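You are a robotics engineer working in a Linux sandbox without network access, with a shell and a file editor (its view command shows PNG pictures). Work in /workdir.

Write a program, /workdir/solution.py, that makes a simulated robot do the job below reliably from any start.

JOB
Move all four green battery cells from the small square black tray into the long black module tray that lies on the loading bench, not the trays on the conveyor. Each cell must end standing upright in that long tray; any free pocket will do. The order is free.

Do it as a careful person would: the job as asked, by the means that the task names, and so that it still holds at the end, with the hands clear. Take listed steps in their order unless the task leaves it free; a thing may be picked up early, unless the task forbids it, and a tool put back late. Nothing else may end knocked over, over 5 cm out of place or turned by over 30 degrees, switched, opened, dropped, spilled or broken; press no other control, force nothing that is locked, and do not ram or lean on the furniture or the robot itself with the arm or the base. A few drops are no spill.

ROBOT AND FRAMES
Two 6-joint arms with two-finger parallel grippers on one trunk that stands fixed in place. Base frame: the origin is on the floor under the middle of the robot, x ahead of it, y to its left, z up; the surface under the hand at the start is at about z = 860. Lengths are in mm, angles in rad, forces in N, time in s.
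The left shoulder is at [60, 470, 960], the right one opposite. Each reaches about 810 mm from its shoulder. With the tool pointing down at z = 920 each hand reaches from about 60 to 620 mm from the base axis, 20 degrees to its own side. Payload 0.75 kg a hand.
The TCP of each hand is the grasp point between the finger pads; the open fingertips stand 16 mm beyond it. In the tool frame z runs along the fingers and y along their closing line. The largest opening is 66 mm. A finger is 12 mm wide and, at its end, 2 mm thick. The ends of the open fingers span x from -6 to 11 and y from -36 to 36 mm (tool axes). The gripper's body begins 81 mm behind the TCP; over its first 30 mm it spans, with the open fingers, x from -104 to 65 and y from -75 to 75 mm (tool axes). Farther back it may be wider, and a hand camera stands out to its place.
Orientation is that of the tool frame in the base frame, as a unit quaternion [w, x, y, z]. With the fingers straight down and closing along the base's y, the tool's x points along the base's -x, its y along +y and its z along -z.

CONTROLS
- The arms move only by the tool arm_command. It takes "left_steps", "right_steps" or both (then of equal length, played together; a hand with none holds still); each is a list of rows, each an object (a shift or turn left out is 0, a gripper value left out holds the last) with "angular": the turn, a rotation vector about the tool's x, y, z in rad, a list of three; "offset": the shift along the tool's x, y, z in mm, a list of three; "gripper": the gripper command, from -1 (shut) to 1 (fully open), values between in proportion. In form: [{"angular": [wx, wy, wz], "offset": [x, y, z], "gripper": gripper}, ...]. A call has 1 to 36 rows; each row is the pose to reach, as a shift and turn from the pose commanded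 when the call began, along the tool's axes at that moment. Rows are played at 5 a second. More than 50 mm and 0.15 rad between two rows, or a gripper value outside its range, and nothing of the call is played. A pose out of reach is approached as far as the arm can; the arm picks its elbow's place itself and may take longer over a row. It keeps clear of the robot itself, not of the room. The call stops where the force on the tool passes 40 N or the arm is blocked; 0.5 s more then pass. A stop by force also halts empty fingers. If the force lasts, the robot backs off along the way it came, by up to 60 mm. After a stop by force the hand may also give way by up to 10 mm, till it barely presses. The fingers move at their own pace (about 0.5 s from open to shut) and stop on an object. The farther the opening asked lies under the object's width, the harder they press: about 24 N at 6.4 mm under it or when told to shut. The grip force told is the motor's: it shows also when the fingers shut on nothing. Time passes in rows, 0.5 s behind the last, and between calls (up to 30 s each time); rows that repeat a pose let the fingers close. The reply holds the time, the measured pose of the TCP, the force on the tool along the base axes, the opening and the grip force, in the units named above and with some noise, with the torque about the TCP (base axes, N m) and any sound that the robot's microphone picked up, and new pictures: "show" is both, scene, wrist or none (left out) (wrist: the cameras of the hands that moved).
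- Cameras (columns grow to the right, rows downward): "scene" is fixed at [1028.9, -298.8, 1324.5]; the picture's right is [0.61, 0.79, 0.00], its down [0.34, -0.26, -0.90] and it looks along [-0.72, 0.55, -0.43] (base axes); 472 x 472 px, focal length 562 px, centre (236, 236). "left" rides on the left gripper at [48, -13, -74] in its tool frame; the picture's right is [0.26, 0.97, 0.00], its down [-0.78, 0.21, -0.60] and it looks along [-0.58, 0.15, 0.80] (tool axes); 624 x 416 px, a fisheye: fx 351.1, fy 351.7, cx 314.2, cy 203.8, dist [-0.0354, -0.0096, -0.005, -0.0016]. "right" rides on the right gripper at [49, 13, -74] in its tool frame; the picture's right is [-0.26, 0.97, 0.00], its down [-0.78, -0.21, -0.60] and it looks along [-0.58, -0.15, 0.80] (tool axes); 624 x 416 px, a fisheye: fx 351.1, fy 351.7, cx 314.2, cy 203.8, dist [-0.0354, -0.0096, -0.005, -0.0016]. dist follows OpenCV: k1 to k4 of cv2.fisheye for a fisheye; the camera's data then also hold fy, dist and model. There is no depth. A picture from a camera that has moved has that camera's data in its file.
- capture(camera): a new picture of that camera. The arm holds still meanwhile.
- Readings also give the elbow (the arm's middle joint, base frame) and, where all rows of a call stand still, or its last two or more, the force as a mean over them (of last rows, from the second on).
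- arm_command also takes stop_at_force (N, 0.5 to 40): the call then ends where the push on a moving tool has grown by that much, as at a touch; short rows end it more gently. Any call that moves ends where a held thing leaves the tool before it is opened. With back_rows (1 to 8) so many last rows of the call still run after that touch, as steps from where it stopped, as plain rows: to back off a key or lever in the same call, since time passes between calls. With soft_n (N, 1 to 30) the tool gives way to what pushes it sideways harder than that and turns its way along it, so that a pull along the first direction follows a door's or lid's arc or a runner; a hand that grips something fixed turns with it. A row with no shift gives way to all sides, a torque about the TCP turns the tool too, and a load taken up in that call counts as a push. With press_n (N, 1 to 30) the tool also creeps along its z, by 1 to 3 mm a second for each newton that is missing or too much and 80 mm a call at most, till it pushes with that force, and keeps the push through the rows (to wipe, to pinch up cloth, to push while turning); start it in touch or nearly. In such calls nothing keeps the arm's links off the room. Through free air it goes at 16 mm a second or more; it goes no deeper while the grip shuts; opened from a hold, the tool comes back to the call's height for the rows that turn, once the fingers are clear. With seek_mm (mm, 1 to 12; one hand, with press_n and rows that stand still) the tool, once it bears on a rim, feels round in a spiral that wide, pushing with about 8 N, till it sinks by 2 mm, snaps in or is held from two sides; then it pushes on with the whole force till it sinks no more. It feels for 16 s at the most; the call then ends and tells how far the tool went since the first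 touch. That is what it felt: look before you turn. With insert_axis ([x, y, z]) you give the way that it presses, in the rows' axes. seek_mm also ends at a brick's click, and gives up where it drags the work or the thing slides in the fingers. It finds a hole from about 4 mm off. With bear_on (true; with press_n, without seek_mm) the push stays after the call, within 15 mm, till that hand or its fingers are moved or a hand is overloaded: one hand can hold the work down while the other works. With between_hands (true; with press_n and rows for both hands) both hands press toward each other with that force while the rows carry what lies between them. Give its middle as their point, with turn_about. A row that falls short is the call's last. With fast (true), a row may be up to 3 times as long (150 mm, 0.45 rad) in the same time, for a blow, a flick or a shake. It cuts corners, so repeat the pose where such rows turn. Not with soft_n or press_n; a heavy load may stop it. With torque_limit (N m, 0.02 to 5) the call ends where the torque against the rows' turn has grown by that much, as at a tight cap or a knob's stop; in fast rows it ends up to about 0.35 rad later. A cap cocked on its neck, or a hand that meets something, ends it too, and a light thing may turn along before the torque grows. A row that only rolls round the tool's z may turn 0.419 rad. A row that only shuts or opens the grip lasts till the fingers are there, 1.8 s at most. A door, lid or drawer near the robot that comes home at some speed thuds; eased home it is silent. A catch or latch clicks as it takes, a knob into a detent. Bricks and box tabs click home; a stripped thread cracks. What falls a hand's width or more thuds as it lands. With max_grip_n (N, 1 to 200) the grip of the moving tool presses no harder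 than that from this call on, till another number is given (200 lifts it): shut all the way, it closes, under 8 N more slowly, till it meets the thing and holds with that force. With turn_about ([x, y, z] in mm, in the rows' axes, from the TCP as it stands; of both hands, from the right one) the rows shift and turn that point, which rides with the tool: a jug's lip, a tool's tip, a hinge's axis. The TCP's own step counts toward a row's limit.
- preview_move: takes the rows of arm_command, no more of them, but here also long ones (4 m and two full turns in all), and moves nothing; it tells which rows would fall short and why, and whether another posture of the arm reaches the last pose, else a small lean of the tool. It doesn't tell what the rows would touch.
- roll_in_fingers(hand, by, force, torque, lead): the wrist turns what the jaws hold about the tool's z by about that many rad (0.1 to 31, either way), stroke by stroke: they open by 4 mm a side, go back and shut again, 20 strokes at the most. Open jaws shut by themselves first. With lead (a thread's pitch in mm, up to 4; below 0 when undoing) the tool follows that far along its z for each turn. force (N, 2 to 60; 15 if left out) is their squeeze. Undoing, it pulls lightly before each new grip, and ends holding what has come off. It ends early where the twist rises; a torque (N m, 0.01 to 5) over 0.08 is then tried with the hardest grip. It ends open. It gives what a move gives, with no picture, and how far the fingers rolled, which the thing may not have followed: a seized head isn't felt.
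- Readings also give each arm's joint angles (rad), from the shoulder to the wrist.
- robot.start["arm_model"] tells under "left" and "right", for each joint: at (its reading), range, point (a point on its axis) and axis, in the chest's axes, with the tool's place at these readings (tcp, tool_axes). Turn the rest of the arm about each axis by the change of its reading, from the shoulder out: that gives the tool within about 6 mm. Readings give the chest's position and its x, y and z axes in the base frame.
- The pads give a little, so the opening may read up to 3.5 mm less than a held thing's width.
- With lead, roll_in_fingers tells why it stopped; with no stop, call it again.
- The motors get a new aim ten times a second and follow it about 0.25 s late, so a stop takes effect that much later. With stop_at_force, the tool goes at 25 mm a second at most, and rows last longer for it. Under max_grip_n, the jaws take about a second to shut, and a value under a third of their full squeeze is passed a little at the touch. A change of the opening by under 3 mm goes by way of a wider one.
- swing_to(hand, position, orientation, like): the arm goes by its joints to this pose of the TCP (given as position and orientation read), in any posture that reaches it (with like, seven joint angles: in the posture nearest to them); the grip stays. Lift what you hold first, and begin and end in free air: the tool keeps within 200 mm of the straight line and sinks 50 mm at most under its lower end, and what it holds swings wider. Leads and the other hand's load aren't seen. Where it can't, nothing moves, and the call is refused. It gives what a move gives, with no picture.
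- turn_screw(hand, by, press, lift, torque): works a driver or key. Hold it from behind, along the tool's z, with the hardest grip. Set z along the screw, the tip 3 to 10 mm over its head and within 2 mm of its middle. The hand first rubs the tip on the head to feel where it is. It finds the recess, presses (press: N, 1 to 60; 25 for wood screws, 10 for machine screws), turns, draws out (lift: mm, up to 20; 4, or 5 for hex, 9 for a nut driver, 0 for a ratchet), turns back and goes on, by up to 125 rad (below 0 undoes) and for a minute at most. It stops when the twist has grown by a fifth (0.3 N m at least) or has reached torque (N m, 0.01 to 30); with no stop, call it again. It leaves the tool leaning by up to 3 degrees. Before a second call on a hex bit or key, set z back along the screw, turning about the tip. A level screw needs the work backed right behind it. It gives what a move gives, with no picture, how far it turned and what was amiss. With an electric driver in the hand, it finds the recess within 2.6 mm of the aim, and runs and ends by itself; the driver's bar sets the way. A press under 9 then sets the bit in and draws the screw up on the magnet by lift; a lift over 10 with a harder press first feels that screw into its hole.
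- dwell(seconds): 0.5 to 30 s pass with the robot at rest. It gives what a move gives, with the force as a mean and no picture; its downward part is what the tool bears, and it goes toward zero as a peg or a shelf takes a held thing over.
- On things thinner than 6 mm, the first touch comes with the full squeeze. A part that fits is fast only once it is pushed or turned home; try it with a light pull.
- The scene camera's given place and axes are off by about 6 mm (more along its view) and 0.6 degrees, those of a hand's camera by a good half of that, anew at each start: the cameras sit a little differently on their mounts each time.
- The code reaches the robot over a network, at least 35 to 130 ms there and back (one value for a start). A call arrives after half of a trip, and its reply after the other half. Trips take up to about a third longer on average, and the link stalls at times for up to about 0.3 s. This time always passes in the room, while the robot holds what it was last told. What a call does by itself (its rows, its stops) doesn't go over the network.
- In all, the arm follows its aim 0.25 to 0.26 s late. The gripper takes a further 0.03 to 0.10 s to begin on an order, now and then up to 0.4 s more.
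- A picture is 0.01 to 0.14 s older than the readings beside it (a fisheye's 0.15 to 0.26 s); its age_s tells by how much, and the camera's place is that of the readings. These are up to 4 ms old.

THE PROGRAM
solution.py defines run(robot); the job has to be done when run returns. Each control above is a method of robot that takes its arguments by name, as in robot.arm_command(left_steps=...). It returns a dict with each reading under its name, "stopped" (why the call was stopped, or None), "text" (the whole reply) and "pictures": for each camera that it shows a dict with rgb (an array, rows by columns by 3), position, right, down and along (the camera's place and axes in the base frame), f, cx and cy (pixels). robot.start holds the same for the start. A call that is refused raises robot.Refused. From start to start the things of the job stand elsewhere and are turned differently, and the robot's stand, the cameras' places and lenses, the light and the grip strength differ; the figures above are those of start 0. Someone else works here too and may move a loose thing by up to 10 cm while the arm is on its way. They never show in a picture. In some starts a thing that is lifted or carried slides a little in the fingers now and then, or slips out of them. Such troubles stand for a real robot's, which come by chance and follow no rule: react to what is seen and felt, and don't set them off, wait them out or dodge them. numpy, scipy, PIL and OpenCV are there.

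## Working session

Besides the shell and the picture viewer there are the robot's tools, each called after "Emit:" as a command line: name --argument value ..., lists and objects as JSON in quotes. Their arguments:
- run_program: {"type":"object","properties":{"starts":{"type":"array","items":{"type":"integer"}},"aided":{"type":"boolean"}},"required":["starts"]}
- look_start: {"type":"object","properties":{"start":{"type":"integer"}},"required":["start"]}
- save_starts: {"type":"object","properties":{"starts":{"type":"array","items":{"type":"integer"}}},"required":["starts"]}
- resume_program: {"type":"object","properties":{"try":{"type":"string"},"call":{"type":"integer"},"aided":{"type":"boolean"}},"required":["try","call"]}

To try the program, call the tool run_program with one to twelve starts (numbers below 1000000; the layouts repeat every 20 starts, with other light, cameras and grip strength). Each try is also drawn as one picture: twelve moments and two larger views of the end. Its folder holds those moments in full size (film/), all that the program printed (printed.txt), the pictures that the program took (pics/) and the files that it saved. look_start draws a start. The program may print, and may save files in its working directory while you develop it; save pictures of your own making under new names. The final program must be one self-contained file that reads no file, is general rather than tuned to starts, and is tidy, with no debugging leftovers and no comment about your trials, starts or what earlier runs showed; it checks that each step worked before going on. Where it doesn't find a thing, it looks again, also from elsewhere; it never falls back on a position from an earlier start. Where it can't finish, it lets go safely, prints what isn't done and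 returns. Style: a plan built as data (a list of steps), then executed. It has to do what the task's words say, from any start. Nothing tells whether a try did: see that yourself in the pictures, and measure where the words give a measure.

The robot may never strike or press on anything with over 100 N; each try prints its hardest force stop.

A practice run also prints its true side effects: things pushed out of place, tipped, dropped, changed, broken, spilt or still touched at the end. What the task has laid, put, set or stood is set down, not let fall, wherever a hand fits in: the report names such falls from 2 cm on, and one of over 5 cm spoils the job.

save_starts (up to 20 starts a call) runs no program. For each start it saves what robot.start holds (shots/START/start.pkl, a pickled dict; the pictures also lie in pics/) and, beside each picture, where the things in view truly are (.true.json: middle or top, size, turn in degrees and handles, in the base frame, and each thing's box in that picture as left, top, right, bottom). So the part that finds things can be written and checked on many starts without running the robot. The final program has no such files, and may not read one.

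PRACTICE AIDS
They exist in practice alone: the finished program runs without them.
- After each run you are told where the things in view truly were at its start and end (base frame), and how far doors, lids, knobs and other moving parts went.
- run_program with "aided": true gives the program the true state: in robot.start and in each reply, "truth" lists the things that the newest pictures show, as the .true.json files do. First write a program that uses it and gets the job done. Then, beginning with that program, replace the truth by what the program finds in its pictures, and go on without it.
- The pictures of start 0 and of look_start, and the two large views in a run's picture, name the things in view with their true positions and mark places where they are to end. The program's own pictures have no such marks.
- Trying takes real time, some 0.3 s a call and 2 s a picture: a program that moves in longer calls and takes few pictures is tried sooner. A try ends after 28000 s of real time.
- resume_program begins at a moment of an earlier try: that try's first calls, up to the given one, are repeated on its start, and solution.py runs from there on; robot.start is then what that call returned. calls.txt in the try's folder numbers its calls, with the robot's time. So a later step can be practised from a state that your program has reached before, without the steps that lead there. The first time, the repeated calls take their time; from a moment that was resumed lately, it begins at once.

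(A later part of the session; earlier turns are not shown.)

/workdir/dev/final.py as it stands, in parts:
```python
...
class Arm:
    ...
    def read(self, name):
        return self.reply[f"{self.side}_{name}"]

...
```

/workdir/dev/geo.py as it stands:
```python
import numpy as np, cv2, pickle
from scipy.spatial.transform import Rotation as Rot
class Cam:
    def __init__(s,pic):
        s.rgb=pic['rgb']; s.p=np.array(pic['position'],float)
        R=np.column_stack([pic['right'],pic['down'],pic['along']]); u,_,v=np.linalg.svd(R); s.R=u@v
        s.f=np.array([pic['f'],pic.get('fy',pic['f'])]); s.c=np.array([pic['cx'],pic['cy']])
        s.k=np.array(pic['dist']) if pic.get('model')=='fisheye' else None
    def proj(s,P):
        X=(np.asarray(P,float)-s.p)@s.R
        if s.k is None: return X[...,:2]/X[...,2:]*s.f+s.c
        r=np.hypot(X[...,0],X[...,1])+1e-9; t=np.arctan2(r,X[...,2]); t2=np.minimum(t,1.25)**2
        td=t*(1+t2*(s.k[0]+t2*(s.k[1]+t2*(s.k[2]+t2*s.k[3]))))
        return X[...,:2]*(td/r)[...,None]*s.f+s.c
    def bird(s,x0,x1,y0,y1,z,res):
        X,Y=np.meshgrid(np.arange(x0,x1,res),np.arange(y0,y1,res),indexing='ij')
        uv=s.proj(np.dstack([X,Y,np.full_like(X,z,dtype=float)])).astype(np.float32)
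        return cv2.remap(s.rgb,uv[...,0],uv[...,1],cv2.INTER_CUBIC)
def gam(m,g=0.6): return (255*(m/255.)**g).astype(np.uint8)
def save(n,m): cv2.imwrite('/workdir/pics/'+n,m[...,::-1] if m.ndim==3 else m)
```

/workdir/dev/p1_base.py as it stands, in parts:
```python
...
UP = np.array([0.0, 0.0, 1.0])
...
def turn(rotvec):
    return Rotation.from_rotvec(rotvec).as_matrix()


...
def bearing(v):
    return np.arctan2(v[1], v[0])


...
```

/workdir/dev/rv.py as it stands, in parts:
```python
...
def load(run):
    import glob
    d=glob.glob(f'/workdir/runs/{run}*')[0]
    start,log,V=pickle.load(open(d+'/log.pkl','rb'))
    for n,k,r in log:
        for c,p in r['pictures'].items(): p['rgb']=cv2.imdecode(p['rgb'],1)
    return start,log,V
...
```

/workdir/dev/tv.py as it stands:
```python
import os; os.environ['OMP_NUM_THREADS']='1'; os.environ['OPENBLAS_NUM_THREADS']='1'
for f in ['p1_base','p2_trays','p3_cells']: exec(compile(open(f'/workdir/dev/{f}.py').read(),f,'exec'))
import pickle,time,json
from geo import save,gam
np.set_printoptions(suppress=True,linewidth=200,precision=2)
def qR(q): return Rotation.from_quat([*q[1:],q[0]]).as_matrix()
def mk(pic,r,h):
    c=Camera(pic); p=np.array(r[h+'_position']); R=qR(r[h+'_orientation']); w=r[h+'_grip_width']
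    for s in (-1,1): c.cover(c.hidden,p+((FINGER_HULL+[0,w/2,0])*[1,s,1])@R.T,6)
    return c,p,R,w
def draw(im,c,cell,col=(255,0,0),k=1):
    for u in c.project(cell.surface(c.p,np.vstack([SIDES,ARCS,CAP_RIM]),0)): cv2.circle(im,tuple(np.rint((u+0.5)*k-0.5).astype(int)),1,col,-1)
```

```bash
cd /workdir/dev; cat > t8.py <<'E'
exec(open('/workdir/dev/tv.py').read())
np.set_printoptions(linewidth=400,formatter={'float':lambda v:'%6.1f'%v})
for s in (0,1):
    side,out=pickle.load(open(f'/workdir/runs/005_start{s}/fric.pkl','rb'))
    sh=np.array([60,470 if side=='left' else -470,960])
    for j in (1,):
        o=[x for x in out if x[0]==j]
        f0=o[0][4][0]+o[0][4][1]@[0,0,49]; T=turn(bearing(f0-sh)*UP)
        for x in o:
            f=x[4][0]+x[4][1]@[0,0,49]
            print('%5.0f'%(x[1]*1000),(x[3]-o[0][3])*1000,'lead',(x[2]-x[3])*1000,'foot',(f-f0)@T)
E
python3 t8.py
```

```text
    6 [   0.0    0.0    0.0    0.0    0.0    0.0] lead [   0.0   -1.0  -16.0    0.0   14.0   -4.0] foot [   0.0    0.0    0.0]
    6 [   0.0    0.0    0.0    0.0    0.0    0.0] lead [   0.0    5.0  -16.0    0.0   14.0   -4.0] foot [  -0.2    0.0   -0.2]
    6 [   0.0    0.0    0.0    0.0    0.0    0.0] lead [   0.0   11.0  -16.0    0.0   14.0   -4.0] foot [  -0.4   -0.1   -0.4]
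    6 [   0.0   13.0    0.0    0.0    6.0    0.0] lead [   0.0    4.0  -16.0    0.0    8.0   -4.0] foot [  -2.0   -0.1   -6.4]
    6 [   0.0   14.0   -2.0    0.0    0.0    0.0] lead [   0.0    9.0  -14.0    0.0   14.0   -4.0] foot [  -0.5   -0.3   -6.6]
   -6 [   0.0   14.0    0.0    0.0    0.0    0.0] lead [   0.0    3.0  -16.0    0.0   14.0   -4.0] foot [  -0.8   -0.2   -6.8]
   -6 [   0.0   14.0   -2.0    0.0    7.0    0.0] lead [   0.0   -3.0  -14.0    0.0    7.0   -4.0] foot [  -2.1   -0.1   -6.6]
   -6 [   0.0   14.0   -2.0    0.0    7.0    0.0] lead [   0.0   -9.0  -14.0    0.0    7.0   -4.0] foot [  -2.0   -0.0   -6.6]
   -6 [   0.0   14.0   -2.0    0.0    4.0    0.0] lead [   0.0  -15.0  -14.0    0.0   10.0   -4.0] foot [  -1.4   -0.1   -6.6]
   -6 [   0.0   14.0   -2.0    0.0    7.0    0.0] lead [   0.0  -21.0  -14.0    0.0    7.0   -4.0] foot [  -2.0   -0.3   -6.6]
   -6 [   0.0   14.0    0.0   -1.0    2.0    0.0] lead [   0.0  -27.0  -16.0    1.0   12.0   -4.0] foot [  -1.3   -0.0   -6.9]
   -6 [   0.0   11.0    2.0   -1.0   -1.0    0.0] lead [   0.0  -30.0  -18.0    1.0   15.0   -4.0] foot [  -1.1    0.1   -6.4]
   -6 [   0.0    4.0    3.0   -1.0   -1.0    0.0] lead [   0.0  -29.0  -19.0    1.0   15.0   -4.0] foot [  -1.0    0.1   -2.9]
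   -6 [   0.0   -1.0    3.0   -1.0    2.0    0.0] lead [   0.0  -30.0  -19.0    1.0   12.0   -4.0] foot [  -1.6   -0.2   -0.6]
    6 [   0.0   -1.0    3.0   -1.0    2.0    0.0] lead [   0.0  -24.0  -19.0    1.0   12.0   -4.0] foot [  -1.4    0.1   -0.4]
    6 [   0.0   -3.0    3.0   -1.0    6.0    0.0] lead [   0.0  -16.0  -19.0    1.0    8.0   -4.0] foot [  -2.3   -0.1   -0.1]
    6 [   0.0   -3.0    3.0   -1.0    2.0    0.0] lead [   0.0  -10.0  -19.0    1.0   12.0   -4.0] foot [  -1.4   -0.1   -0.0]
    6 [   0.0   -3.0    3.0   -1.0    2.0    0.0] lead [   0.0   -4.0  -19.0    1.0   12.0   -4.0] foot [  -1.5   -0.0   -0.0]
    6 [   0.0   -3.0    2.0   -3.0    2.0    0.0] lead [   0.0    2.0  -18.0    3.0   12.0   -4.0] foot [  -1.4    0.2    0.3]
    6 [   0.0    0.0    2.0   -3.0    6.0    0.0] lead [   0.0    5.0  -18.0    3.0    8.0   -4.0] foot [  -1.8    0.1   -0.8]
    6 [   0.0    4.0    2.0   -1.0    0.0    0.0] lead [   0.0    7.0  -18.0    1.0   14.0   -4.0] foot [  -0.7    0.3   -2.1]
    6 [   0.0    9.0    2.0   -1.0   -1.0    0.0] lead [   0.0    8.0  -18.0    1.0   15.0   -4.0] foot [  -0.7   -0.2   -4.9]
    6 [   0.0   21.0   -2.0   -1.0    6.0    0.0] lead [   0.0    2.0  -14.0    1.0    8.0   -4.0] foot [  -2.5   -0.3  -10.6]
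   -6 [   0.0   21.0   -4.0   -1.0    4.0    0.0] lead [   0.0   -4.0  -12.0    1.0   10.0   -4.0] foot [  -1.2   -0.3   -9.9]
   -6 [   0.0   21.0   -4.0   -1.0    6.0    0.0] lead [   0.0  -10.0  -12.0    1.0    8.0   -4.0] foot [  -1.3   -0.3   -9.9]
   -6 [   0.0   21.0   -4.0   -1.0    4.0    0.0] lead [   0.0  -16.0  -12.0    1.0   10.0   -4.0] foot [  -0.7   -0.3   -9.8]
   -6 [   0.0   21.0   -4.0    0.0    4.0    0.0] lead [   0.0  -22.0  -12.0    0.0   10.0   -4.0] foot [  -1.1    0.2   -9.7]
   -6 [   0.0   21.0   -4.0   -1.0    0.0    0.0] lead [   0.0  -28.0  -12.0    1.0   14.0   -4.0] foot [  -0.4    0.3   -9.7]
   30 [   0.0   21.0   -2.0    0.0    0.0    0.0] lead [   0.0    2.0  -14.0    0.0   14.0   -4.0] foot [  -1.0    0.0  -10.5]
  -30 [   0.0   21.0    3.0   -1.0   -3.0    0.0] lead [   0.0  -28.0  -19.0    1.0   17.0   -4.0] foot [  -1.6    0.2  -11.9]
   30 [   0.0   21.0    5.0   -1.0   -7.0    0.0] lead [   0.0    2.0  -21.0    1.0   21.0   -4.0] foot [  -1.0    0.3  -12.1]
  -30 [   0.0   23.0    2.0   -1.0    0.0    0.0] lead [   0.0  -30.0  -18.0    1.0   14.0   -4.0] foot [  -2.2    0.1  -12.3]
   30 [   0.0   23.0    2.0   -3.0    0.0    0.0] lead [   0.0    0.0  -18.0    3.0   14.0   -4.0] foot [  -2.2    0.0  -12.2]
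  -30 [   0.0   23.0   -5.0   -1.0    9.0    0.0] lead [   0.0  -30.0  -11.0    1.0    5.0   -4.0] foot [  -1.8   -0.1   -9.7]
   30 [   2.0   23.0   -5.0   -3.0    4.0    0.0] lead [  -2.0    0.0  -11.0    3.0   10.0   -4.0] foot [  -0.8   -0.1  -10.0]
  -30 [   0.0   23.0   -5.0    0.0    6.0    0.0] lead [   0.0  -30.0  -11.0    0.0    8.0   -4.0] foot [  -0.9   -0.9   -9.6]
    6 [   0.0    0.0    0.0    0.0    0.0    0.0] lead [   7.0  -10.0   -7.0    0.0    0.0    9.0] foot [   0.0    0.0    0.0]
    6 [   0.0    0.0    0.0   -2.0   -1.0    0.0] lead [   7.0   -4.0   -7.0    2.0    1.0    9.0] foot [   0.3   -0.5    0.0]
    6 [   0.0    3.0    0.0   -2.0   -1.0    0.0] lead [   7.0   -1.0   -7.0    2.0    1.0    9.0] foot [   0.2   -0.5   -2.2]
    6 [   0.0   14.0   -3.0   -2.0    0.0    0.0] lead [   7.0   -6.0   -4.0    2.0    0.0    9.0] foot [   0.2   -0.6   -6.2]
    6 [   0.0   15.0   -3.0   -2.0    0.0    0.0] lead [   7.0   -1.0   -4.0    2.0    0.0    9.0] foot [   0.2   -0.6   -7.2]
   -6 [  -2.0   15.0   -3.0   -2.0    4.0    0.0] lead [   9.0   -7.0   -4.0    2.0   -4.0    9.0] foot [  -0.7   -0.7   -7.5]
   -6 [  -2.0   15.0   -5.0    0.0    4.0    0.0] lead [   9.0  -13.0   -2.0    0.0   -4.0    9.0] foot [  -0.6   -0.2   -7.4]
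   -6 [  -2.0   15.0   -5.0    0.0    4.0    0.0] lead [   9.0  -19.0   -2.0    0.0   -4.0    9.0] foot [  -0.4   -0.2   -7.2]
   -6 [  -2.0   15.0  -10.0    0.0    0.0    0.0] lead [   9.0  -25.0    3.0    0.0    0.0    9.0] foot [   2.6   -0.0   -5.0]
   -6 [   0.0   15.0  -12.0    0.0    0.0    0.0] lead [   7.0  -31.0    5.0    0.0    0.0    9.0] foot [   2.4    0.0   -5.0]
   -6 [   0.0   15.0  -10.0    0.0    0.0    0.0] lead [   7.0  -37.0    3.0    0.0    0.0    9.0] foot [   2.6   -0.0   -4.8]
   -6 [   0.0   15.0  -10.0    0.0    2.0    0.0] lead [   7.0  -43.0    3.0    0.0   -2.0    9.0] foot [   1.6   -0.0   -5.1]
   -6 [   0.0   10.0  -10.0    2.0    6.0    0.0] lead [   7.0  -44.0    3.0   -2.0   -6.0    9.0] foot [   1.3    0.5   -2.7]
   -6 [   0.0    1.0  -10.0    2.0    2.0    0.0] lead [   7.0  -41.0    3.0   -2.0   -2.0    9.0] foot [   2.5    0.5    2.2]
    6 [   0.0    1.0  -10.0    2.0    2.0    0.0] lead [   7.0  -35.0    3.0   -2.0   -2.0    9.0] foot [   2.6    0.4    2.3]
    6 [   0.0    1.0  -10.0   -2.0    6.0    0.0] lead [   7.0  -29.0    3.0    2.0   -6.0    9.0] foot [   1.4   -0.5    2.0]
    6 [   0.0    1.0  -10.0   -2.0    2.0    0.0] lead [   7.0  -23.0    3.0    2.0   -2.0    9.0] foot [   2.2   -0.6    2.2]
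    6 [   0.0    1.0  -10.0    0.0    2.0    0.0] lead [   7.0  -17.0    3.0    0.0   -2.0    9.0] foot [   2.5   -0.2    2.2]
    6 [   0.0    1.0  -10.0   -2.0    2.0    0.0] lead [   7.0  -11.0    3.0    2.0   -2.0    9.0] foot [   2.5   -0.6    2.1]
    6 [   0.0    1.0   -9.0   -2.0    2.0    0.0] lead [   7.0   -5.0    2.0    2.0   -2.0    9.0] foot [   2.2   -0.6    1.8]
    6 [   0.0    8.0  -10.0    3.0    2.0    0.0] lead [   7.0   -6.0    3.0   -3.0   -2.0    9.0] foot [   1.6    0.5   -2.4]
    6 [   0.0   12.0  -10.0   -2.0    4.0    0.0] lead [   7.0   -4.0    3.0    2.0   -4.0    9.0] foot [   1.3   -0.5   -4.3]
    6 [   0.0   14.0  -10.0   -2.0    0.0    0.0] lead [   7.0    0.0    3.0    2.0    0.0    9.0] foot [   1.9   -0.3   -4.5]
   -6 [   0.0   14.0   -9.0   -2.0    0.0    0.0] lead [   7.0   -6.0    2.0    2.0    0.0    9.0] foot [   1.8   -0.3   -4.8]
   -6 [   0.0   14.0   -9.0    0.0    7.0    0.0] lead [   7.0  -12.0    2.0    0.0   -7.0    9.0] foot [   0.3   -0.1   -5.3]
   -6 [   0.0   14.0   -9.0    0.0    2.0    2.0] lead [   7.0  -18.0    2.0    0.0   -2.0    7.0] foot [   1.7    0.3   -5.1]
   -6 [   0.0   14.0   -9.0    0.0    2.0    2.0] lead [   7.0  -24.0    2.0    0.0   -2.0    7.0] foot [   1.3    0.3   -5.1]
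   -6 [   0.0   14.0  -10.0    0.0    6.0    2.0] lead [   7.0  -30.0    3.0    0.0   -6.0    7.0] foot [   0.9    0.2   -5.0]
   30 [   0.0   14.0   -7.0    2.0    0.0    0.0] lead [   7.0    0.0    0.0   -2.0    0.0    9.0] foot [   1.4    0.2   -5.6]
  -30 [   0.0   14.0   -7.0    2.0    4.0    2.0] lead [   7.0  -30.0    0.0   -2.0   -4.0    7.0] foot [   0.3    0.5   -5.8]
   30 [   0.0   14.0   -3.0    2.0   -1.0    0.0] lead [   7.0    0.0   -4.0   -2.0    1.0    9.0] foot [   0.4    0.3   -6.8]
  -30 [   0.0   14.0   -2.0   -4.0   -1.0    2.0] lead [   7.0  -30.0   -5.0    4.0    1.0    7.0] foot [   0.2   -0.6   -7.3]
   30 [   0.0   19.0   -3.0    0.0    2.0    2.0] lead [   7.0   -5.0   -4.0    0.0   -2.0    7.0] foot [  -0.5    0.0   -8.9]
  -30 [   0.0   19.0  -10.0    0.0    4.0    2.0] lead [   7.0  -35.0    3.0    0.0   -4.0    7.0] foot [   0.8    0.4   -7.1]
   30 [   0.0   19.0   -9.0   -2.0   -1.0    2.0] lead [   7.0   -5.0    2.0    2.0    1.0    7.0] foot [   1.9   -0.1   -7.5]
  -30 [   0.0   19.0  -12.0    0.0    4.0    2.0] lead [   7.0  -35.0    5.0    0.0   -4.0    7.0] foot [   1.7    0.1   -6.6]
```

```bash
cd /workdir/dev; ls; wc -l p*.py dbg.py; cat build.sh; cat p1_base.py
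```

```text
__pycache__
arm0.py
build.sh
dbg.py
final.py
geo.py
ja.py
kin.py
lat0.py
p1_base.py
p2_trays.py
p3_cells.py
p4_arm.py
p5_job.py
rv.py
t1.py
t2.py
t3.py
t4.py
t5.py
t6.py
t7.py
t8.py
tr.sh
tv.py
vis.py
x_fric.py
  182 p1_base.py
  184 p2_trays.py
  214 p3_cells.py
  198 p4_arm.py
  338 p5_job.py
   49 dbg.py
 1165 total
#!/bin/bash
cd /workdir/dev
cat p1_base.py p2_trays.py p3_cells.py p4_arm.py p5_job.py > final.py
if [ "$1" = final ]; then cp final.py ../solution.py; else cat final.py dbg.py $2 > ../solution.py; fi
python3 -m py_compile ../solution.py
"""Moves four battery cells from the square tray into pockets of the long tray.

The arms are soft and their readings are some degrees off, so all fine work goes by the hand cameras:
the lattice of pockets in each picture gives the camera's true tilt and height, and a cylinder fitted
to a cell's outline gives the cell's pose, in a pocket, lying loose or between the fingers.
A survey yields a plan, a list of steps; a step that fails its check leads to a new survey and plan.

Lengths are in mm, angles in rad.
"""
import copy
from dataclasses import dataclass
from functools import cached_property

import cv2
import numpy as np
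from scipy import ndimage
from scipy.spatial import cKDTree
from scipy.spatial.transform import Rotation

# The parts.
BENCH_Z = 860.0
FLOOR_Z = BENCH_Z + 6.0               # of a pocket
TRAY_TOP_Z = BENCH_Z + 20.0
THROAT_Z = TRAY_TOP_Z - 2.8           # where a pocket's chamfer ends and its dark bore begins
HIDDEN_Z = THROAT_Z - 1.2             # a cell in a pocket is seen down to here
POCKET_R = 9.3
ROW_PITCH, COLUMN_PITCH = 20.6, 24.7  # neighbouring columns are staggered by half a row
ROWS, COLUMNS = 8, {"square": 6, "long": 20}
TRAY_SIZE = {"square": (192.0, 188.0), "long": (192.0, 534.0)}
CELL_COUNT, CELL_R, CELL_LENGTH = 4, 9.0, 65.0

# The gripper, in tool axes. A finger's y counts outward from its pad.
FULL_OPENING = 66.0
TIP_CORNER = np.array([7.0, 0.0, 16.0])
PAD_MIDDLE = np.array([2.0, 0.0, 6.0])
FINGER_HULL = np.array([(7, 0, 16), (-4, 0, 16), (7, 3, 16), (-4, 3, 16), (13, 4, -45), (-25, 5, -45), (16, 22, -30),
                        (22, 32, -42), (22, 45, -65), (-25, 45, -65), (15, 7, -65), (-25, 7, -65)], float)

# The work.
TRAVEL_Z = 1000.0                     # the hand, and a cell hanging from it, pass over standing cells
LOOKOUT_Z = 1060.0
GRIP_DEPTH = 22.0                     # from a cell's top down to the pads' middle
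RELEASE_OPENING = 38.0
CELL_SPACING = 57.0                   # leaves room for the fingers between placed cells
LEANS = np.radians([0, 8, 16, 24, 32, 40])
ROUNDS = 5

UP = np.array([0.0, 0.0, 1.0])
FLAT = np.array([1.0, 1.0, 0.0])


class Trouble(Exception):
    """A step did not pass its check."""


# ---------------------------------------------------------------- geometry

def length(v):
    return np.linalg.norm(v, axis=-1)


def apart(a, b):
    """Horizontal distance."""
    return length(np.asarray(a)[..., :2] - np.asarray(b)[..., :2])


def unit(v):
    return v / np.maximum(length(v)[..., None], 1e-9)


def at_height(point, z):
    return point * FLAT + z * UP


def turn(rotvec):
    return Rotation.from_rotvec(rotvec).as_matrix()


def rotvec_of(matrix):
    return Rotation.from_matrix(matrix).as_rotvec()


def heading(angle):
    return np.stack([np.cos(angle), np.sin(angle), np.zeros_like(angle)], -1)


def bearing(v):
    return np.arctan2(v[1], v[0])


def tool_axes(yaw, lean):
    """The tool facing along yaw, its camera behind it, its fingers leaning forward from straight down."""
    return turn(yaw * UP) @ turn([0, -lean, 0]) @ np.diag([-1.0, 1.0, -1.0])


def grid(*axes):
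    """All combinations of the values, a row each."""
    return np.stack(np.meshgrid(*axes, indexing="ij"), -1).reshape(-1, len(axes))


def robust_fit(misses, x, slack, tolerances):
    """Least squares over misses(x) that slights those beyond each tolerance in turn. slack: how far x may plausibly be from 0."""
    x, firmness = np.array(x, float), np.diag(0.5 / np.asarray(slack, float)) ** 2
    for tolerance in tolerances:
        now = misses(x)
        slopes = np.array([misses(x + nudge) - now for nudge in 1e-4 * np.eye(len(x))]) / 1e-4
        step = np.zeros_like(x)
        for _ in range(5):
            weighted = slopes / (1 + ((now + step @ slopes) / tolerance) ** 2)
            step = -np.linalg.solve(weighted @ slopes.T + firmness, weighted @ now + firmness @ x)
        x += step
    return x


class Camera:
    """A picture with its lens and its pose (p, R)."""

    def __init__(self, picture):
        self.p = np.array(picture["position"], float)
        self.R = Rotation.from_matrix(np.column_stack([picture[k] for k in ("right", "down", "along")])).as_matrix()
        self.f = np.array([picture["f"], picture.get("fy", picture["f"])])
        self.c = np.array([picture["cx"], picture["cy"]])
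        self.k = np.array(picture["dist"]) if picture.get("model") == "fisheye" else None
        rgb = picture["rgb"].astype(np.float32)
        self.size = np.array(rgb.shape[1::-1])
        self.grey = rgb.mean(2)
        self.shade = np.log(self.grey + 10)
        self.lime = rgb[..., 1] - rgb[..., 2]
        red, green, blue = np.moveaxis(cv2.GaussianBlur(rgb, (0, 0), 0.7), 2, 0)
        self.green = (green - blue > 0.33 * green + 8) & (red < 0.92 * green) & (red > 0.4 * green)
        self.hidden = np.zeros(self.green.shape, np.uint8)

    def at(self, p, R):
        moved = copy.copy(self)
        moved.p, moved.R = p, R
        return moved

    def _stretch(self, angle):
        return np.polyval([*self.k[::-1], 1.0], np.minimum(angle, 1.25) ** 2)

    def project(self, points):
        local = (np.asarray(points) - self.p) @ self.R
        if self.k is None:
            return local[..., :2] / np.maximum(local[..., 2:], 1e-3) * self.f + self.c
        radius = np.hypot(local[..., 0], local[..., 1]) + 1e-9
        angle = np.arctan2(radius, local[..., 2])
        return local[..., :2] * (angle * self._stretch(angle) / radius)[..., None] * self.f + self.c

    def rays(self, pixels):
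        xy = (np.asarray(pixels, float) - self.c) / self.f
        if self.k is None:
            return unit(np.concatenate([xy, np.ones_like(xy[..., :1])], -1)) @ self.R.T
        radius = angle = length(xy)[..., None] + 1e-9
        for _ in range(8):
            angle = radius / self._stretch(angle)
        return np.concatenate([xy * np.sin(angle) / radius, np.cos(angle)], -1) @ self.R.T

    def on_level(self, pixels, z):
        rays = self.rays(pixels)
        return self.p + rays * ((z - self.p[2]) / np.minimum(rays[..., 2:], -0.05))

    def sample(self, image, pixels):
        return ndimage.map_coordinates(image, [pixels[..., 1], pixels[..., 0]], output=float, order=1, mode="nearest")

    def pick(self, mask, pixels):
        index = np.clip(np.rint(pixels), 0, self.size - 1).astype(int)
        return mask[index[..., 1], index[..., 0]] > 0

    def inside(self, pixels):
        return ((pixels >= 1) & (pixels <= self.size - 2)).all(-1)

    def clear(self, pixels):
        return self.inside(pixels) & ~self.pick(self.hidden, pixels)

    def cover(self, mask, points, margin):
        """Marks in mask where the convex body with these corners appears."""
        edges = points[:, None, None] + (points[None, :, None] - points[:, None, None]) * np.linspace(0, 1, 5)[:, None]
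        hull = cv2.convexHull(np.rint(self.project(edges.reshape(-1, 3))).astype(np.int32))
        cv2.fillConvexPoly(mask, hull, 1)
        cv2.polylines(mask, [hull], True, 1, 2 * margin + 1)
```

```bash
cd /workdir/dev; cat p2_trays.py
```

```text
# ---------------------------------------------------------------- seeing trays

def find_pockets(cam):
    """Centres of the empty pockets in view: dark discs of the right size at tray height."""
    footprint = cam.on_level(grid(*(np.linspace(0, n - 1, 12) for n in cam.size)), THROAT_Z)[:, :2]
    reach = min(2.2 * (cam.p[2] - THROAT_Z), 420.0)
    low, high = np.maximum(footprint.min(0), cam.p[:2] - reach), np.minimum(footprint.max(0), cam.p[:2] + reach)
    if (high - low).min() < 40:
        return np.zeros((0, 3))
    step = 1.3
    xs, ys = np.meshgrid(np.arange(low[0], high[0], step), np.arange(low[1], high[1], step), indexing="ij")
    level = np.dstack([xs, ys, np.full_like(xs, THROAT_Z)])
    pixels = cam.project(level).astype(np.float32)
    plan_view = cv2.remap(cam.shade, pixels, None, cv2.INTER_LINEAR)

    radius = np.hypot(*np.mgrid[-9:10, -9:10]) * step
    weight = (radius < POCKET_R + 2) / (radius < POCKET_R + 2).sum()
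    disc = np.tanh((radius - POCKET_R + 0.4) / 0.9)
    disc -= (disc * weight).sum()
    disc /= np.sqrt((disc ** 2 * weight).sum())

    def smear(image, kernel):
        return cv2.filter2D(image.astype(np.float32), -1, kernel.astype(np.float32))

    variance = smear(plan_view ** 2, weight) - smear(plan_view, weight) ** 2
    match = smear(plan_view, weight * disc) / np.sqrt(np.maximum(variance, 0) + 0.002)
    match[smear(cam.inside(pixels), weight) < 0.99] = 0
    centres = level[(match == cv2.dilate(match, np.ones((11, 11)))) & (match > 0.42)]
    return fit_rims(cam, centres) if len(centres) else centres


def fit_rims(cam, centres):
    """Shifts each centre to the middle of the rim round it, and drops those without a round rim."""
    spokes, radii = heading(np.arange(32) * np.pi / 16), np.arange(6.0, 12.1, 0.2)
    design = spokes + UP
    centres = centres.copy()
    for _ in range(2):
        profile = cam.sample(cam.shade, cam.project(centres[:, None, None] + spokes[:, None] * radii[:, None]))
        rim = radii[ndimage.gaussian_filter1d(profile, 2, axis=2, order=1, mode="nearest").argmax(2)]
        weight = np.ones_like(rim)
        for _ in range(4):
            circle = np.linalg.solve(design.T @ (weight[..., None] * design), ((weight * rim) @ design)[..., None])[..., 0]
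            weight = 1 / (1 + ((rim - circle @ design.T) / 0.5) ** 2)
        centres += circle * FLAT
    return centres[weight.mean(1) > 0.58]


HOPS = np.array([(2, 0), (-2, 0), (0, 2), (0, -2)] + [(rows, side) for rows in (1, -1, 3, -3) for side in (1, -1)])


def link_pockets(pockets):
    """Groups pockets into patches of lattice: (members, their (half row, column) numbers, yaw)."""
    if len(pockets) < 8:
        return []
    xy = pockets[:, :2]
    tree = cKDTree(xy)
    steps = xy[tree.query(xy, 2)[1][:, 1]] - xy
    free, patches = set(range(len(xy))), []
    for seed in np.argsort([-len(near) for near in tree.query_ball_point(xy, 45)]):
        along = steps[seed]
        if seed not in free or not 0.78 < length(along) / ROW_PITCH < 1.22:
            continue
        across = np.array([-along[1], along[0]]) * COLUMN_PITCH / ROW_PITCH
        numbers, queue = {seed: np.zeros(2, int)}, [seed]
        for here in queue:
            for hop, miss, there in zip(HOPS, *tree.query(xy[here] + HOPS @ [along / 2, across])):
                if miss < 4.2 and there in free and there not in numbers:
                    numbers[there] = numbers[here] + hop
                    queue.append(there)
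        if len(queue) >= 8:
            free -= set(queue)
            patches.append((np.array(queue), np.array(list(numbers.values())), bearing(along)))
    return patches


def lattice(pose, numbers):
    """Places of the sites with these (half row, column) numbers in a lattice at pose (x, y, yaw)."""
    axes = np.array([heading(pose[2]) * ROW_PITCH / 2, heading(pose[2] + np.pi / 2) * COLUMN_PITCH])
    return at_height(pose, THROAT_Z) + np.asarray(numbers) @ axes


def level_camera(cam, pivot, doubt):
    """Corrects the camera's tilt (about pivot) and height so that the pockets form true lattices.

    doubt, up to 1, tells how far the given pose may be off.
    Gives the camera, the pockets and the patches as (pose, numbers); without patches the camera is unchanged."""
    guess = cam

    def posed(x):
        tilt = turn(x[:3] * FLAT)
        return guess.at(pivot + tilt @ (guess.p - pivot) + x[2] * UP, tilt @ guess.R)

    def misses(x):
        sites = [lattice(pose, numbers) for (_, numbers, _), pose in zip(patches, x[3:].reshape(-1, 3))]
        return ((posed(x).project(np.vstack(sites)) - pixels[linked]) * trust).ravel()

    for _ in range(3):
        pockets = find_pockets(cam)
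        patches = link_pockets(pockets)
        if not patches:
            return guess, pockets, []
        pixels, linked = cam.project(pockets), np.concatenate([members for members, _, _ in patches])
        trust = np.sqrt(length(pockets[linked] - cam.p) / 200)[:, None]
        start = [0, 0, 0] + [v for members, _, yaw in patches for v in (*pockets[members[0], :2], yaw)]
        best = robust_fit(misses, start, [0.1 * doubt, 0.1 * doubt, 15 * doubt] + [1e5] * 3 * len(patches), (50, 10, 2, 0.8, 0.4))
        before, cam = cam, posed(best)
        if length(rotvec_of(cam.R @ before.R.T)) < 0.02 and abs(cam.p[2] - before.p[2]) < 5:
            break
    pockets, good = cam.on_level(pixels, THROAT_Z), []
    for (members, numbers, _), pose in zip(patches, best[3:].reshape(-1, 3)):
        fits = apart(lattice(pose, numbers), pockets[members]) < 1.2
        if fits.sum() >= 8 and fits.mean() > 0.7:
            good.append((pose, numbers[fits]))
    return (cam if good else guess), pockets, good


def pocket_numbers(kind):
    """(half row, column) numbers of a tray's pockets, counted from its first."""
    row, column = grid(range(ROWS), range(COLUMNS[kind])).T
    return np.column_stack([2 * row + column % 2, column])


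@dataclass
class Tray:
    kind: str
    yaw: float
    pockets: np.ndarray

    @property
    def middle(self):
        return self.pockets.mean(0)

    def margins(self, points):
        """How far the points lie within the tray's long sides and within its ends."""
        return np.array(TRAY_SIZE[self.kind]) / 2 - np.abs((points - self.middle) @ turn(self.yaw * UP))[..., :2]

    def covers(self, point, beyond=0.0):
        return self.margins(point).min(-1) > -beyond

    def nearest(self, point):
        return self.pockets[apart(self.pockets, point).argmin()]


def pocket_evidence(cam, pockets, sites):
    """For each site: 1 where a pocket is seen, -1 where there is plainly none, less where the picture hardly tells."""
    spokes = heading(np.arange(12) * np.pi / 6)
    bore, rim = (cam.project(sites[:, None] + radius * spokes) for radius in (6.0, POCKET_R + 2))
    near_cell = cv2.dilate(cam.green.astype(np.uint8), np.ones((15, 15)))
    in_view = (cam.clear(rim) & ~cam.pick(near_cell, rim)).all(1) & (apart(sites, cam.p) < 2 * (cam.p[2] - THROAT_Z))
    flat = np.median(cam.sample(cam.shade, rim), 1) - np.median(cam.sample(cam.shade, bore), 1) < 0.1
    miss = cKDTree(pockets).query(sites)[0]
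    return np.select([miss < 2, (4 < miss) & (miss < 13), in_view & flat], [1.0, -1.0, -1.0], 0.0)


def identify_trays(cam, pockets, patches, known):
    """Tells which tray each patch belongs to and where that tray ends. Where the picture leaves it open, known decides."""
    trays = {}
    for pose, numbers in sorted(patches, key=lambda patch: (np.ptp(patch[1][:, 1]) < COLUMNS["square"], -len(patch[1]))):
        if any(tray.covers(lattice(pose, numbers)).mean() > 0.5 for tray in trays.values()):
            continue
        low, high = numbers.min(0) - [18, 22], numbers.max(0) + [19, 23]
        sites = lattice(pose, grid(range(low[0], high[0]), range(low[1], high[1])))
        evidence = pocket_evidence(cam, pockets, sites)
        for other in trays.values():
            evidence[other.covers(sites, POCKET_R)] = -1
        penalty = np.where(evidence > 0, -0.15, -evidence).reshape(high - low)
        penalty[tuple((numbers - low).T)] = -2
        choices = []
        for kind in sorted(set(COLUMNS) - set(trays)):
            window = pocket_numbers(kind)
            firsts = grid(*(range(a - 2, b + 3) for a, b in zip(numbers.max(0) - window.max(0), numbers.min(0))))
            windows = firsts[firsts.sum(1) % 2 == 0][:, None] + window
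            if len(windows):
                middles = lattice(pose, windows.mean(1))
                drift = (apart(middles, known[kind].middle) if kind in known
                         else 60 + 0.03 * apart(middles, lattice(pose, numbers.mean(0))))
                cost = 2 * len(numbers) + penalty[tuple(np.moveaxis(windows - low, 2, 0))].sum(1) + np.minimum(drift, 150) / 30
                choices.append((cost.min(), Tray(kind, pose[2], lattice(pose, windows[cost.argmin()]))))
        choices.sort(key=lambda choice: choice[0])
        if choices and choices[0][0] < 8 + len(numbers) / 4 and (len(choices) == 1 or choices[1][0] > choices[0][0] + 1.5):
            trays[choices[0][1].kind] = choices[0][1]
    return trays
```

```bash
cd /workdir/dev; cat p3_cells.py
```

```text
# ---------------------------------------------------------------- seeing cells

@dataclass
class Cell:
    """One cell, or an array of guesses at one. The axis points from its foot to its top."""
    middle: np.ndarray
    axis: np.ndarray
    support: float = 0.0  # the share of its outline that the picture bears out

    @property
    def foot(self):
        return self.middle - self.axis * CELL_LENGTH / 2

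    @property
    def top(self):
        return self.middle + self.axis * CELL_LENGTH / 2

    @property
    def upright(self):
        return self.axis[2] > np.cos(0.2)

    def carried(self, p, R):
        """This cell, given in the frame (p, R), in the frame that those are given in."""
        return Cell(p + self.middle @ R.T, self.axis @ R.T, self.support)

    def surface(self, eye, spots, floor, radius=CELL_R):
        """Points on the side, none of them under the height floor. spots holds (along, around):
        along goes from -1 (foot) to 1, around from -1 to 1 over the part that faces the eye."""
        middle, axis = self.middle[..., None, :], self.axis[..., None, :]
        along = np.maximum(spots[:, 0] * CELL_LENGTH / 2, (floor - middle[..., 2]) / np.maximum(axis[..., 2], 0.01))
        out = eye - middle
        out = out - axis * (out * axis).sum(-1, keepdims=True)
        angle = (spots[:, 1] * np.arccos(np.minimum(CELL_R / length(out), 0.9)))[..., None]
        normal = np.cos(angle) * unit(out) + np.sin(angle) * np.cross(axis, unit(out))
        return middle + axis * along[..., None] + radius * normal

    def hull(self):
        across = unit(np.cross(self.axis, [0.6, 0.5, 0.1]))
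        rim = turn(self.axis * np.arange(12)[:, None] * np.pi / 6) @ across * CELL_R
        return np.vstack([self.foot + rim, self.top + rim])


SIDES = grid(np.linspace(-0.93, 0.93, 16), [-1.0, 1.0])
ARCS = grid([-1.0, 1.0], np.linspace(-0.85, 0.85, 14))
CAP_RIM = grid([1.0], np.concatenate([np.linspace(1.1, 2.1, 9), -np.linspace(1.1, 2.1, 9)]))


def best_guess(cam, green, guesses, floor):
    """Of the guesses, the one that is most green within its outline and least just outside, and that score.

    What lies under the height floor is taken as hidden in a pocket."""
    def share(points):
        pixels = cam.project(points)
        seen = cam.clear(pixels)
        return (cam.pick(green, pixels) & seen).sum(-1) / (seen.sum(-1) + 3)

    within = guesses.surface(cam.p, grid(np.linspace(-0.92, 0.92, 9), [-0.6, 0, 0.6]), floor + 3)
    outside = np.concatenate([guesses.surface(cam.p, SIDES[::3], floor, CELL_R + 2.5),
                              guesses.surface(cam.p, ARCS[1::3] * [1.12, 1], floor - 4)], -2)
    score = share(within) - 0.7 * share(outside)
    best = score.argmax()
    return Cell(guesses.middle[best], guesses.axis[best]), score[best]


def trace_outline(cam, cell, floor, reach):
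    """For the outline's spots in view: the spot, its outward normal in the picture, the nearest edge, whether there is one."""
    sides = SIDES[cell.middle[2] + SIDES[:, 0] * cell.axis[2] * CELL_LENGTH / 2 > floor + 3]
    cap = CAP_RIM if unit(cam.p - cell.top) @ cell.axis > 0.25 else CAP_RIM[:0]
    spots = np.vstack([sides, ARCS, cap])
    on_side, on_arc, on_cap = np.repeat(np.eye(3, dtype=bool), [len(sides), len(ARCS), len(cap)], 1)
    points = cell.surface(cam.p, spots, floor)
    pixels = cam.project(points)
    ahead = cam.project(cell.surface(cam.p, spots + 0.01 * np.column_stack([on_side, ~on_side]), floor)) - pixels
    beyond = np.where(on_arc[:, None], points + spots[:, :1] * cell.axis, cell.surface(cam.p, spots, floor, CELL_R + 1))
    normals = unit(ahead[:, ::-1] * [1, -1])
    normals *= np.sign(((cam.project(beyond) - pixels) * normals).sum(1))[:, None]

    steps = np.arange(-reach - 2, reach + 2, 0.25)
    lines = pixels[:, None] + normals[:, None] * steps[:, None]
    profile = np.where(on_cap[:, None], cam.sample(cam.grey, lines) / 3, cam.sample(cam.lime, lines))
    fall = -4 * ndimage.gaussian_filter1d(profile, 3, axis=1, order=1, mode="nearest")
    crests = fall * (fall == ndimage.maximum_filter1d(fall, 5, axis=1)) * (np.abs(steps) <= reach)
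    edge = np.arange(len(spots)), (crests / (1 + (steps / reach) ** 2)).argmax(1)
    found = crests[edge] > 4
    seen = cam.clear(pixels) & (found | ~on_cap)
    return spots[seen], normals[seen], lines[edge][seen], found[seen]


def fit_cell(cam, guess, floor, slack):
    """Fits the guess to the picture's edges. slack: how far its middle (x, y, z) and its axis may plausibly be off."""
    frame = unit(np.cross(guess.axis, [0.6, 0.5, 0.1]))
    frame = np.array([frame, np.cross(guess.axis, frame)])
    scale = cam.f[0] / length(guess.middle - cam.p)

    def posed(x):
        return Cell(guess.middle + x[:3], unit(guess.axis + x[3:] @ frame))

    def misses(x):
        return ((cam.project(posed(x).surface(cam.p, spots, floor)) - edges) * normals).sum(1)

    x = np.zeros(5)
    for reach in (4.0, 2.5, 1.2, 0.7):
        spots, normals, edges, found = trace_outline(cam, posed(x), floor, max(reach * scale, 2.0))
        if found.sum() < 12:
            return Cell(guess.middle, guess.axis)
        x = robust_fit(lambda x: misses(x)[found], x, [*slack, slack[-1]], [max(0.3 * reach * scale, 0.5)])
    cell = posed(x)
    cell.support = (found & (np.abs(misses(x)) < max(0.45 * scale, 1.0))).sum() / (len(found) + 6)
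    return cell


def find_cells(cam, trays, held):
    """The cells in view other than the held one: in pockets, standing free or lying."""
    explained, cells = np.zeros_like(cam.hidden), []
    cam = copy.copy(cam)
    cam.hidden = cam.hidden.copy()
    if held is not None:
        cam.cover(cam.hidden, held.hull(), 5)
    for _ in range(2 * CELL_COUNT):
        rest = cv2.morphologyEx((cam.green & (cam.hidden + explained == 0)).astype(np.uint8), cv2.MORPH_OPEN, np.ones((3, 3)))
        count, labels, stats, _ = cv2.connectedComponentsWithStats(rest)
        if count < 2 or stats[1:, cv2.CC_STAT_AREA].max() < 50:
            break
        blob = labels == 1 + stats[1:, cv2.CC_STAT_AREA].argmax()
        cell = explain_blob(cam, blob, trays)
        if cell is None:
            explained[blob] = 1
        else:
            cells.append(cell)
            cam.cover(explained, cell.hull(), 3)
    return cells


def explain_blob(cam, blob, trays):
    """The cell that best accounts for a green blob, or None."""
    pixels = np.argwhere(blob)[:, ::-1]
    pixels = pixels[np.linspace(0, len(pixels) - 1, 70).astype(int)]
    if apart(cam.on_level(pixels, TRAY_TOP_Z), cam.p).min() > 3.0 * (cam.p[2] - TRAY_TOP_Z):
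        return None

    def standing(foot_z):
        middles = at_height(np.vstack([cam.on_level(pixels, foot_z + z) for z in (25, 38, 52)]), foot_z + CELL_LENGTH / 2)
        return Cell(middles, np.tile(UP, (len(middles), 1)))

    def lying(level):
        middles, axes = cam.on_level(pixels, level + CELL_R), heading(np.arange(15) * np.pi / 15)
        return Cell(np.repeat(middles, len(axes), 0), np.tile(axes, (len(middles), 1)))

    def fitted(guesses, floor, slack):
        guess, score = best_guess(cam, blob, guesses, floor)
        return fit_cell(cam, guess, floor, slack) if score > 0.35 else guess

    socketed = fitted(standing(FLOOR_Z), HIDDEN_Z, [10, 10, 0.05, 0.01])
    if socketed.support > 0.6 and any(apart(tray.nearest(socketed.foot), socketed.foot) < 3.5 for tray in trays.values()):
        return socketed
    fits = [socketed] + [fitted(standing(level), 0, [10, 10, 0.2, 0.01]) for level in (BENCH_Z, TRAY_TOP_Z)]
    fits += [fitted(lying(level), 0, [10, 10, 1, 0.1]) for level in (BENCH_Z, TRAY_TOP_Z)]
    best = max(fits, key=lambda cell: cell.support)
    return best if best.support > 0.45 else None


def find_held_cell(cam, expected, pad, R, floor):
    """The cell between the fingers, searched for round the expected one. pad and R: the pads' middle and the tool's axes."""
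    cam = copy.copy(cam)
    cam.hidden = np.zeros_like(cam.hidden)
    slack = [5, 5, 5, 0.15]
    cell = fit_cell(cam, expected, floor, slack)
    if cell.support < 0.7:
        tilt, slide, shift = grid(np.arange(-0.6, 0.61, 0.1), np.arange(-45, 15, 3.0), np.arange(-9, 10, 3.0)).T
        axes = turn(tilt[:, None] * R[:, 1]) @ expected.axis
        middles = pad + axes * slide[:, None] + np.cross(axes, R[:, 1]) * shift[:, None]
        guess, _ = best_guess(cam, cam.green, Cell(middles, axes), floor)
        cell = max(cell, fit_cell(cam, guess, floor, slack), key=lambda fit: fit.support)
    return cell if cell.support > 0.45 else None


def green_spots(cam):
    """Rough places on the bench of all that is green in a far view."""
    count, _, stats, centres = cv2.connectedComponentsWithStats(cam.green.astype(np.uint8))
    places = cam.on_level(centres[1:], TRAY_TOP_Z + 25)
    areas = stats[1:, cv2.CC_STAT_AREA] * (length(places - cam.p) / cam.f[0]) ** 2
    on_bench = (places[:, 0] > 100) & (places[:, 0] < 780) & (np.abs(places[:, 1]) < 650)
    return list(places[on_bench & (areas > 6 * CELL_R * CELL_R / 3)])


def find_finger_offset(cam, opening):
    """Where the fingers truly are, against their drawing, from the tips' corners on a light ground; or None.

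    cam is posed in the tool's frame."""
    corners, pixels = [], []
    for side in (-1, 1):
        corner = TIP_CORNER + [0, side * opening / 2, 0]
        centre = cam.project(corner)
        outward = unit(cam.project(corner + [1.0, -0.5 * side, 0.6]) - centre)
        window = centre + grid(*[np.arange(-32, 32, 0.5)] * 2)
        window = window[length(window - centre) < 32]
        grey = cam.sample(cam.grey, window)
        ahead, (dark, light) = (window - centre) @ outward, np.percentile(grey, [3, 70])
        finger = grey < (dark + light) / 2
        if light < 1.8 * dark + 20 or ahead[finger].max() > 25:
            return None
        tip = window[finger][ahead[finger].argmax()]
        if not 0.1 < finger[length(window - tip) < 10].mean() < 0.35:
            return None
        corners.append(corner)
        pixels.append(tip + outward)

    def misses(offset):
        return (cam.project(corners + offset) - pixels).ravel()

    offset = robust_fit(misses, np.zeros(3), [10] * 3, (50, 50))
    return offset if np.abs(misses(offset)).max() < 2.5 and length(offset) < 10 else None
```

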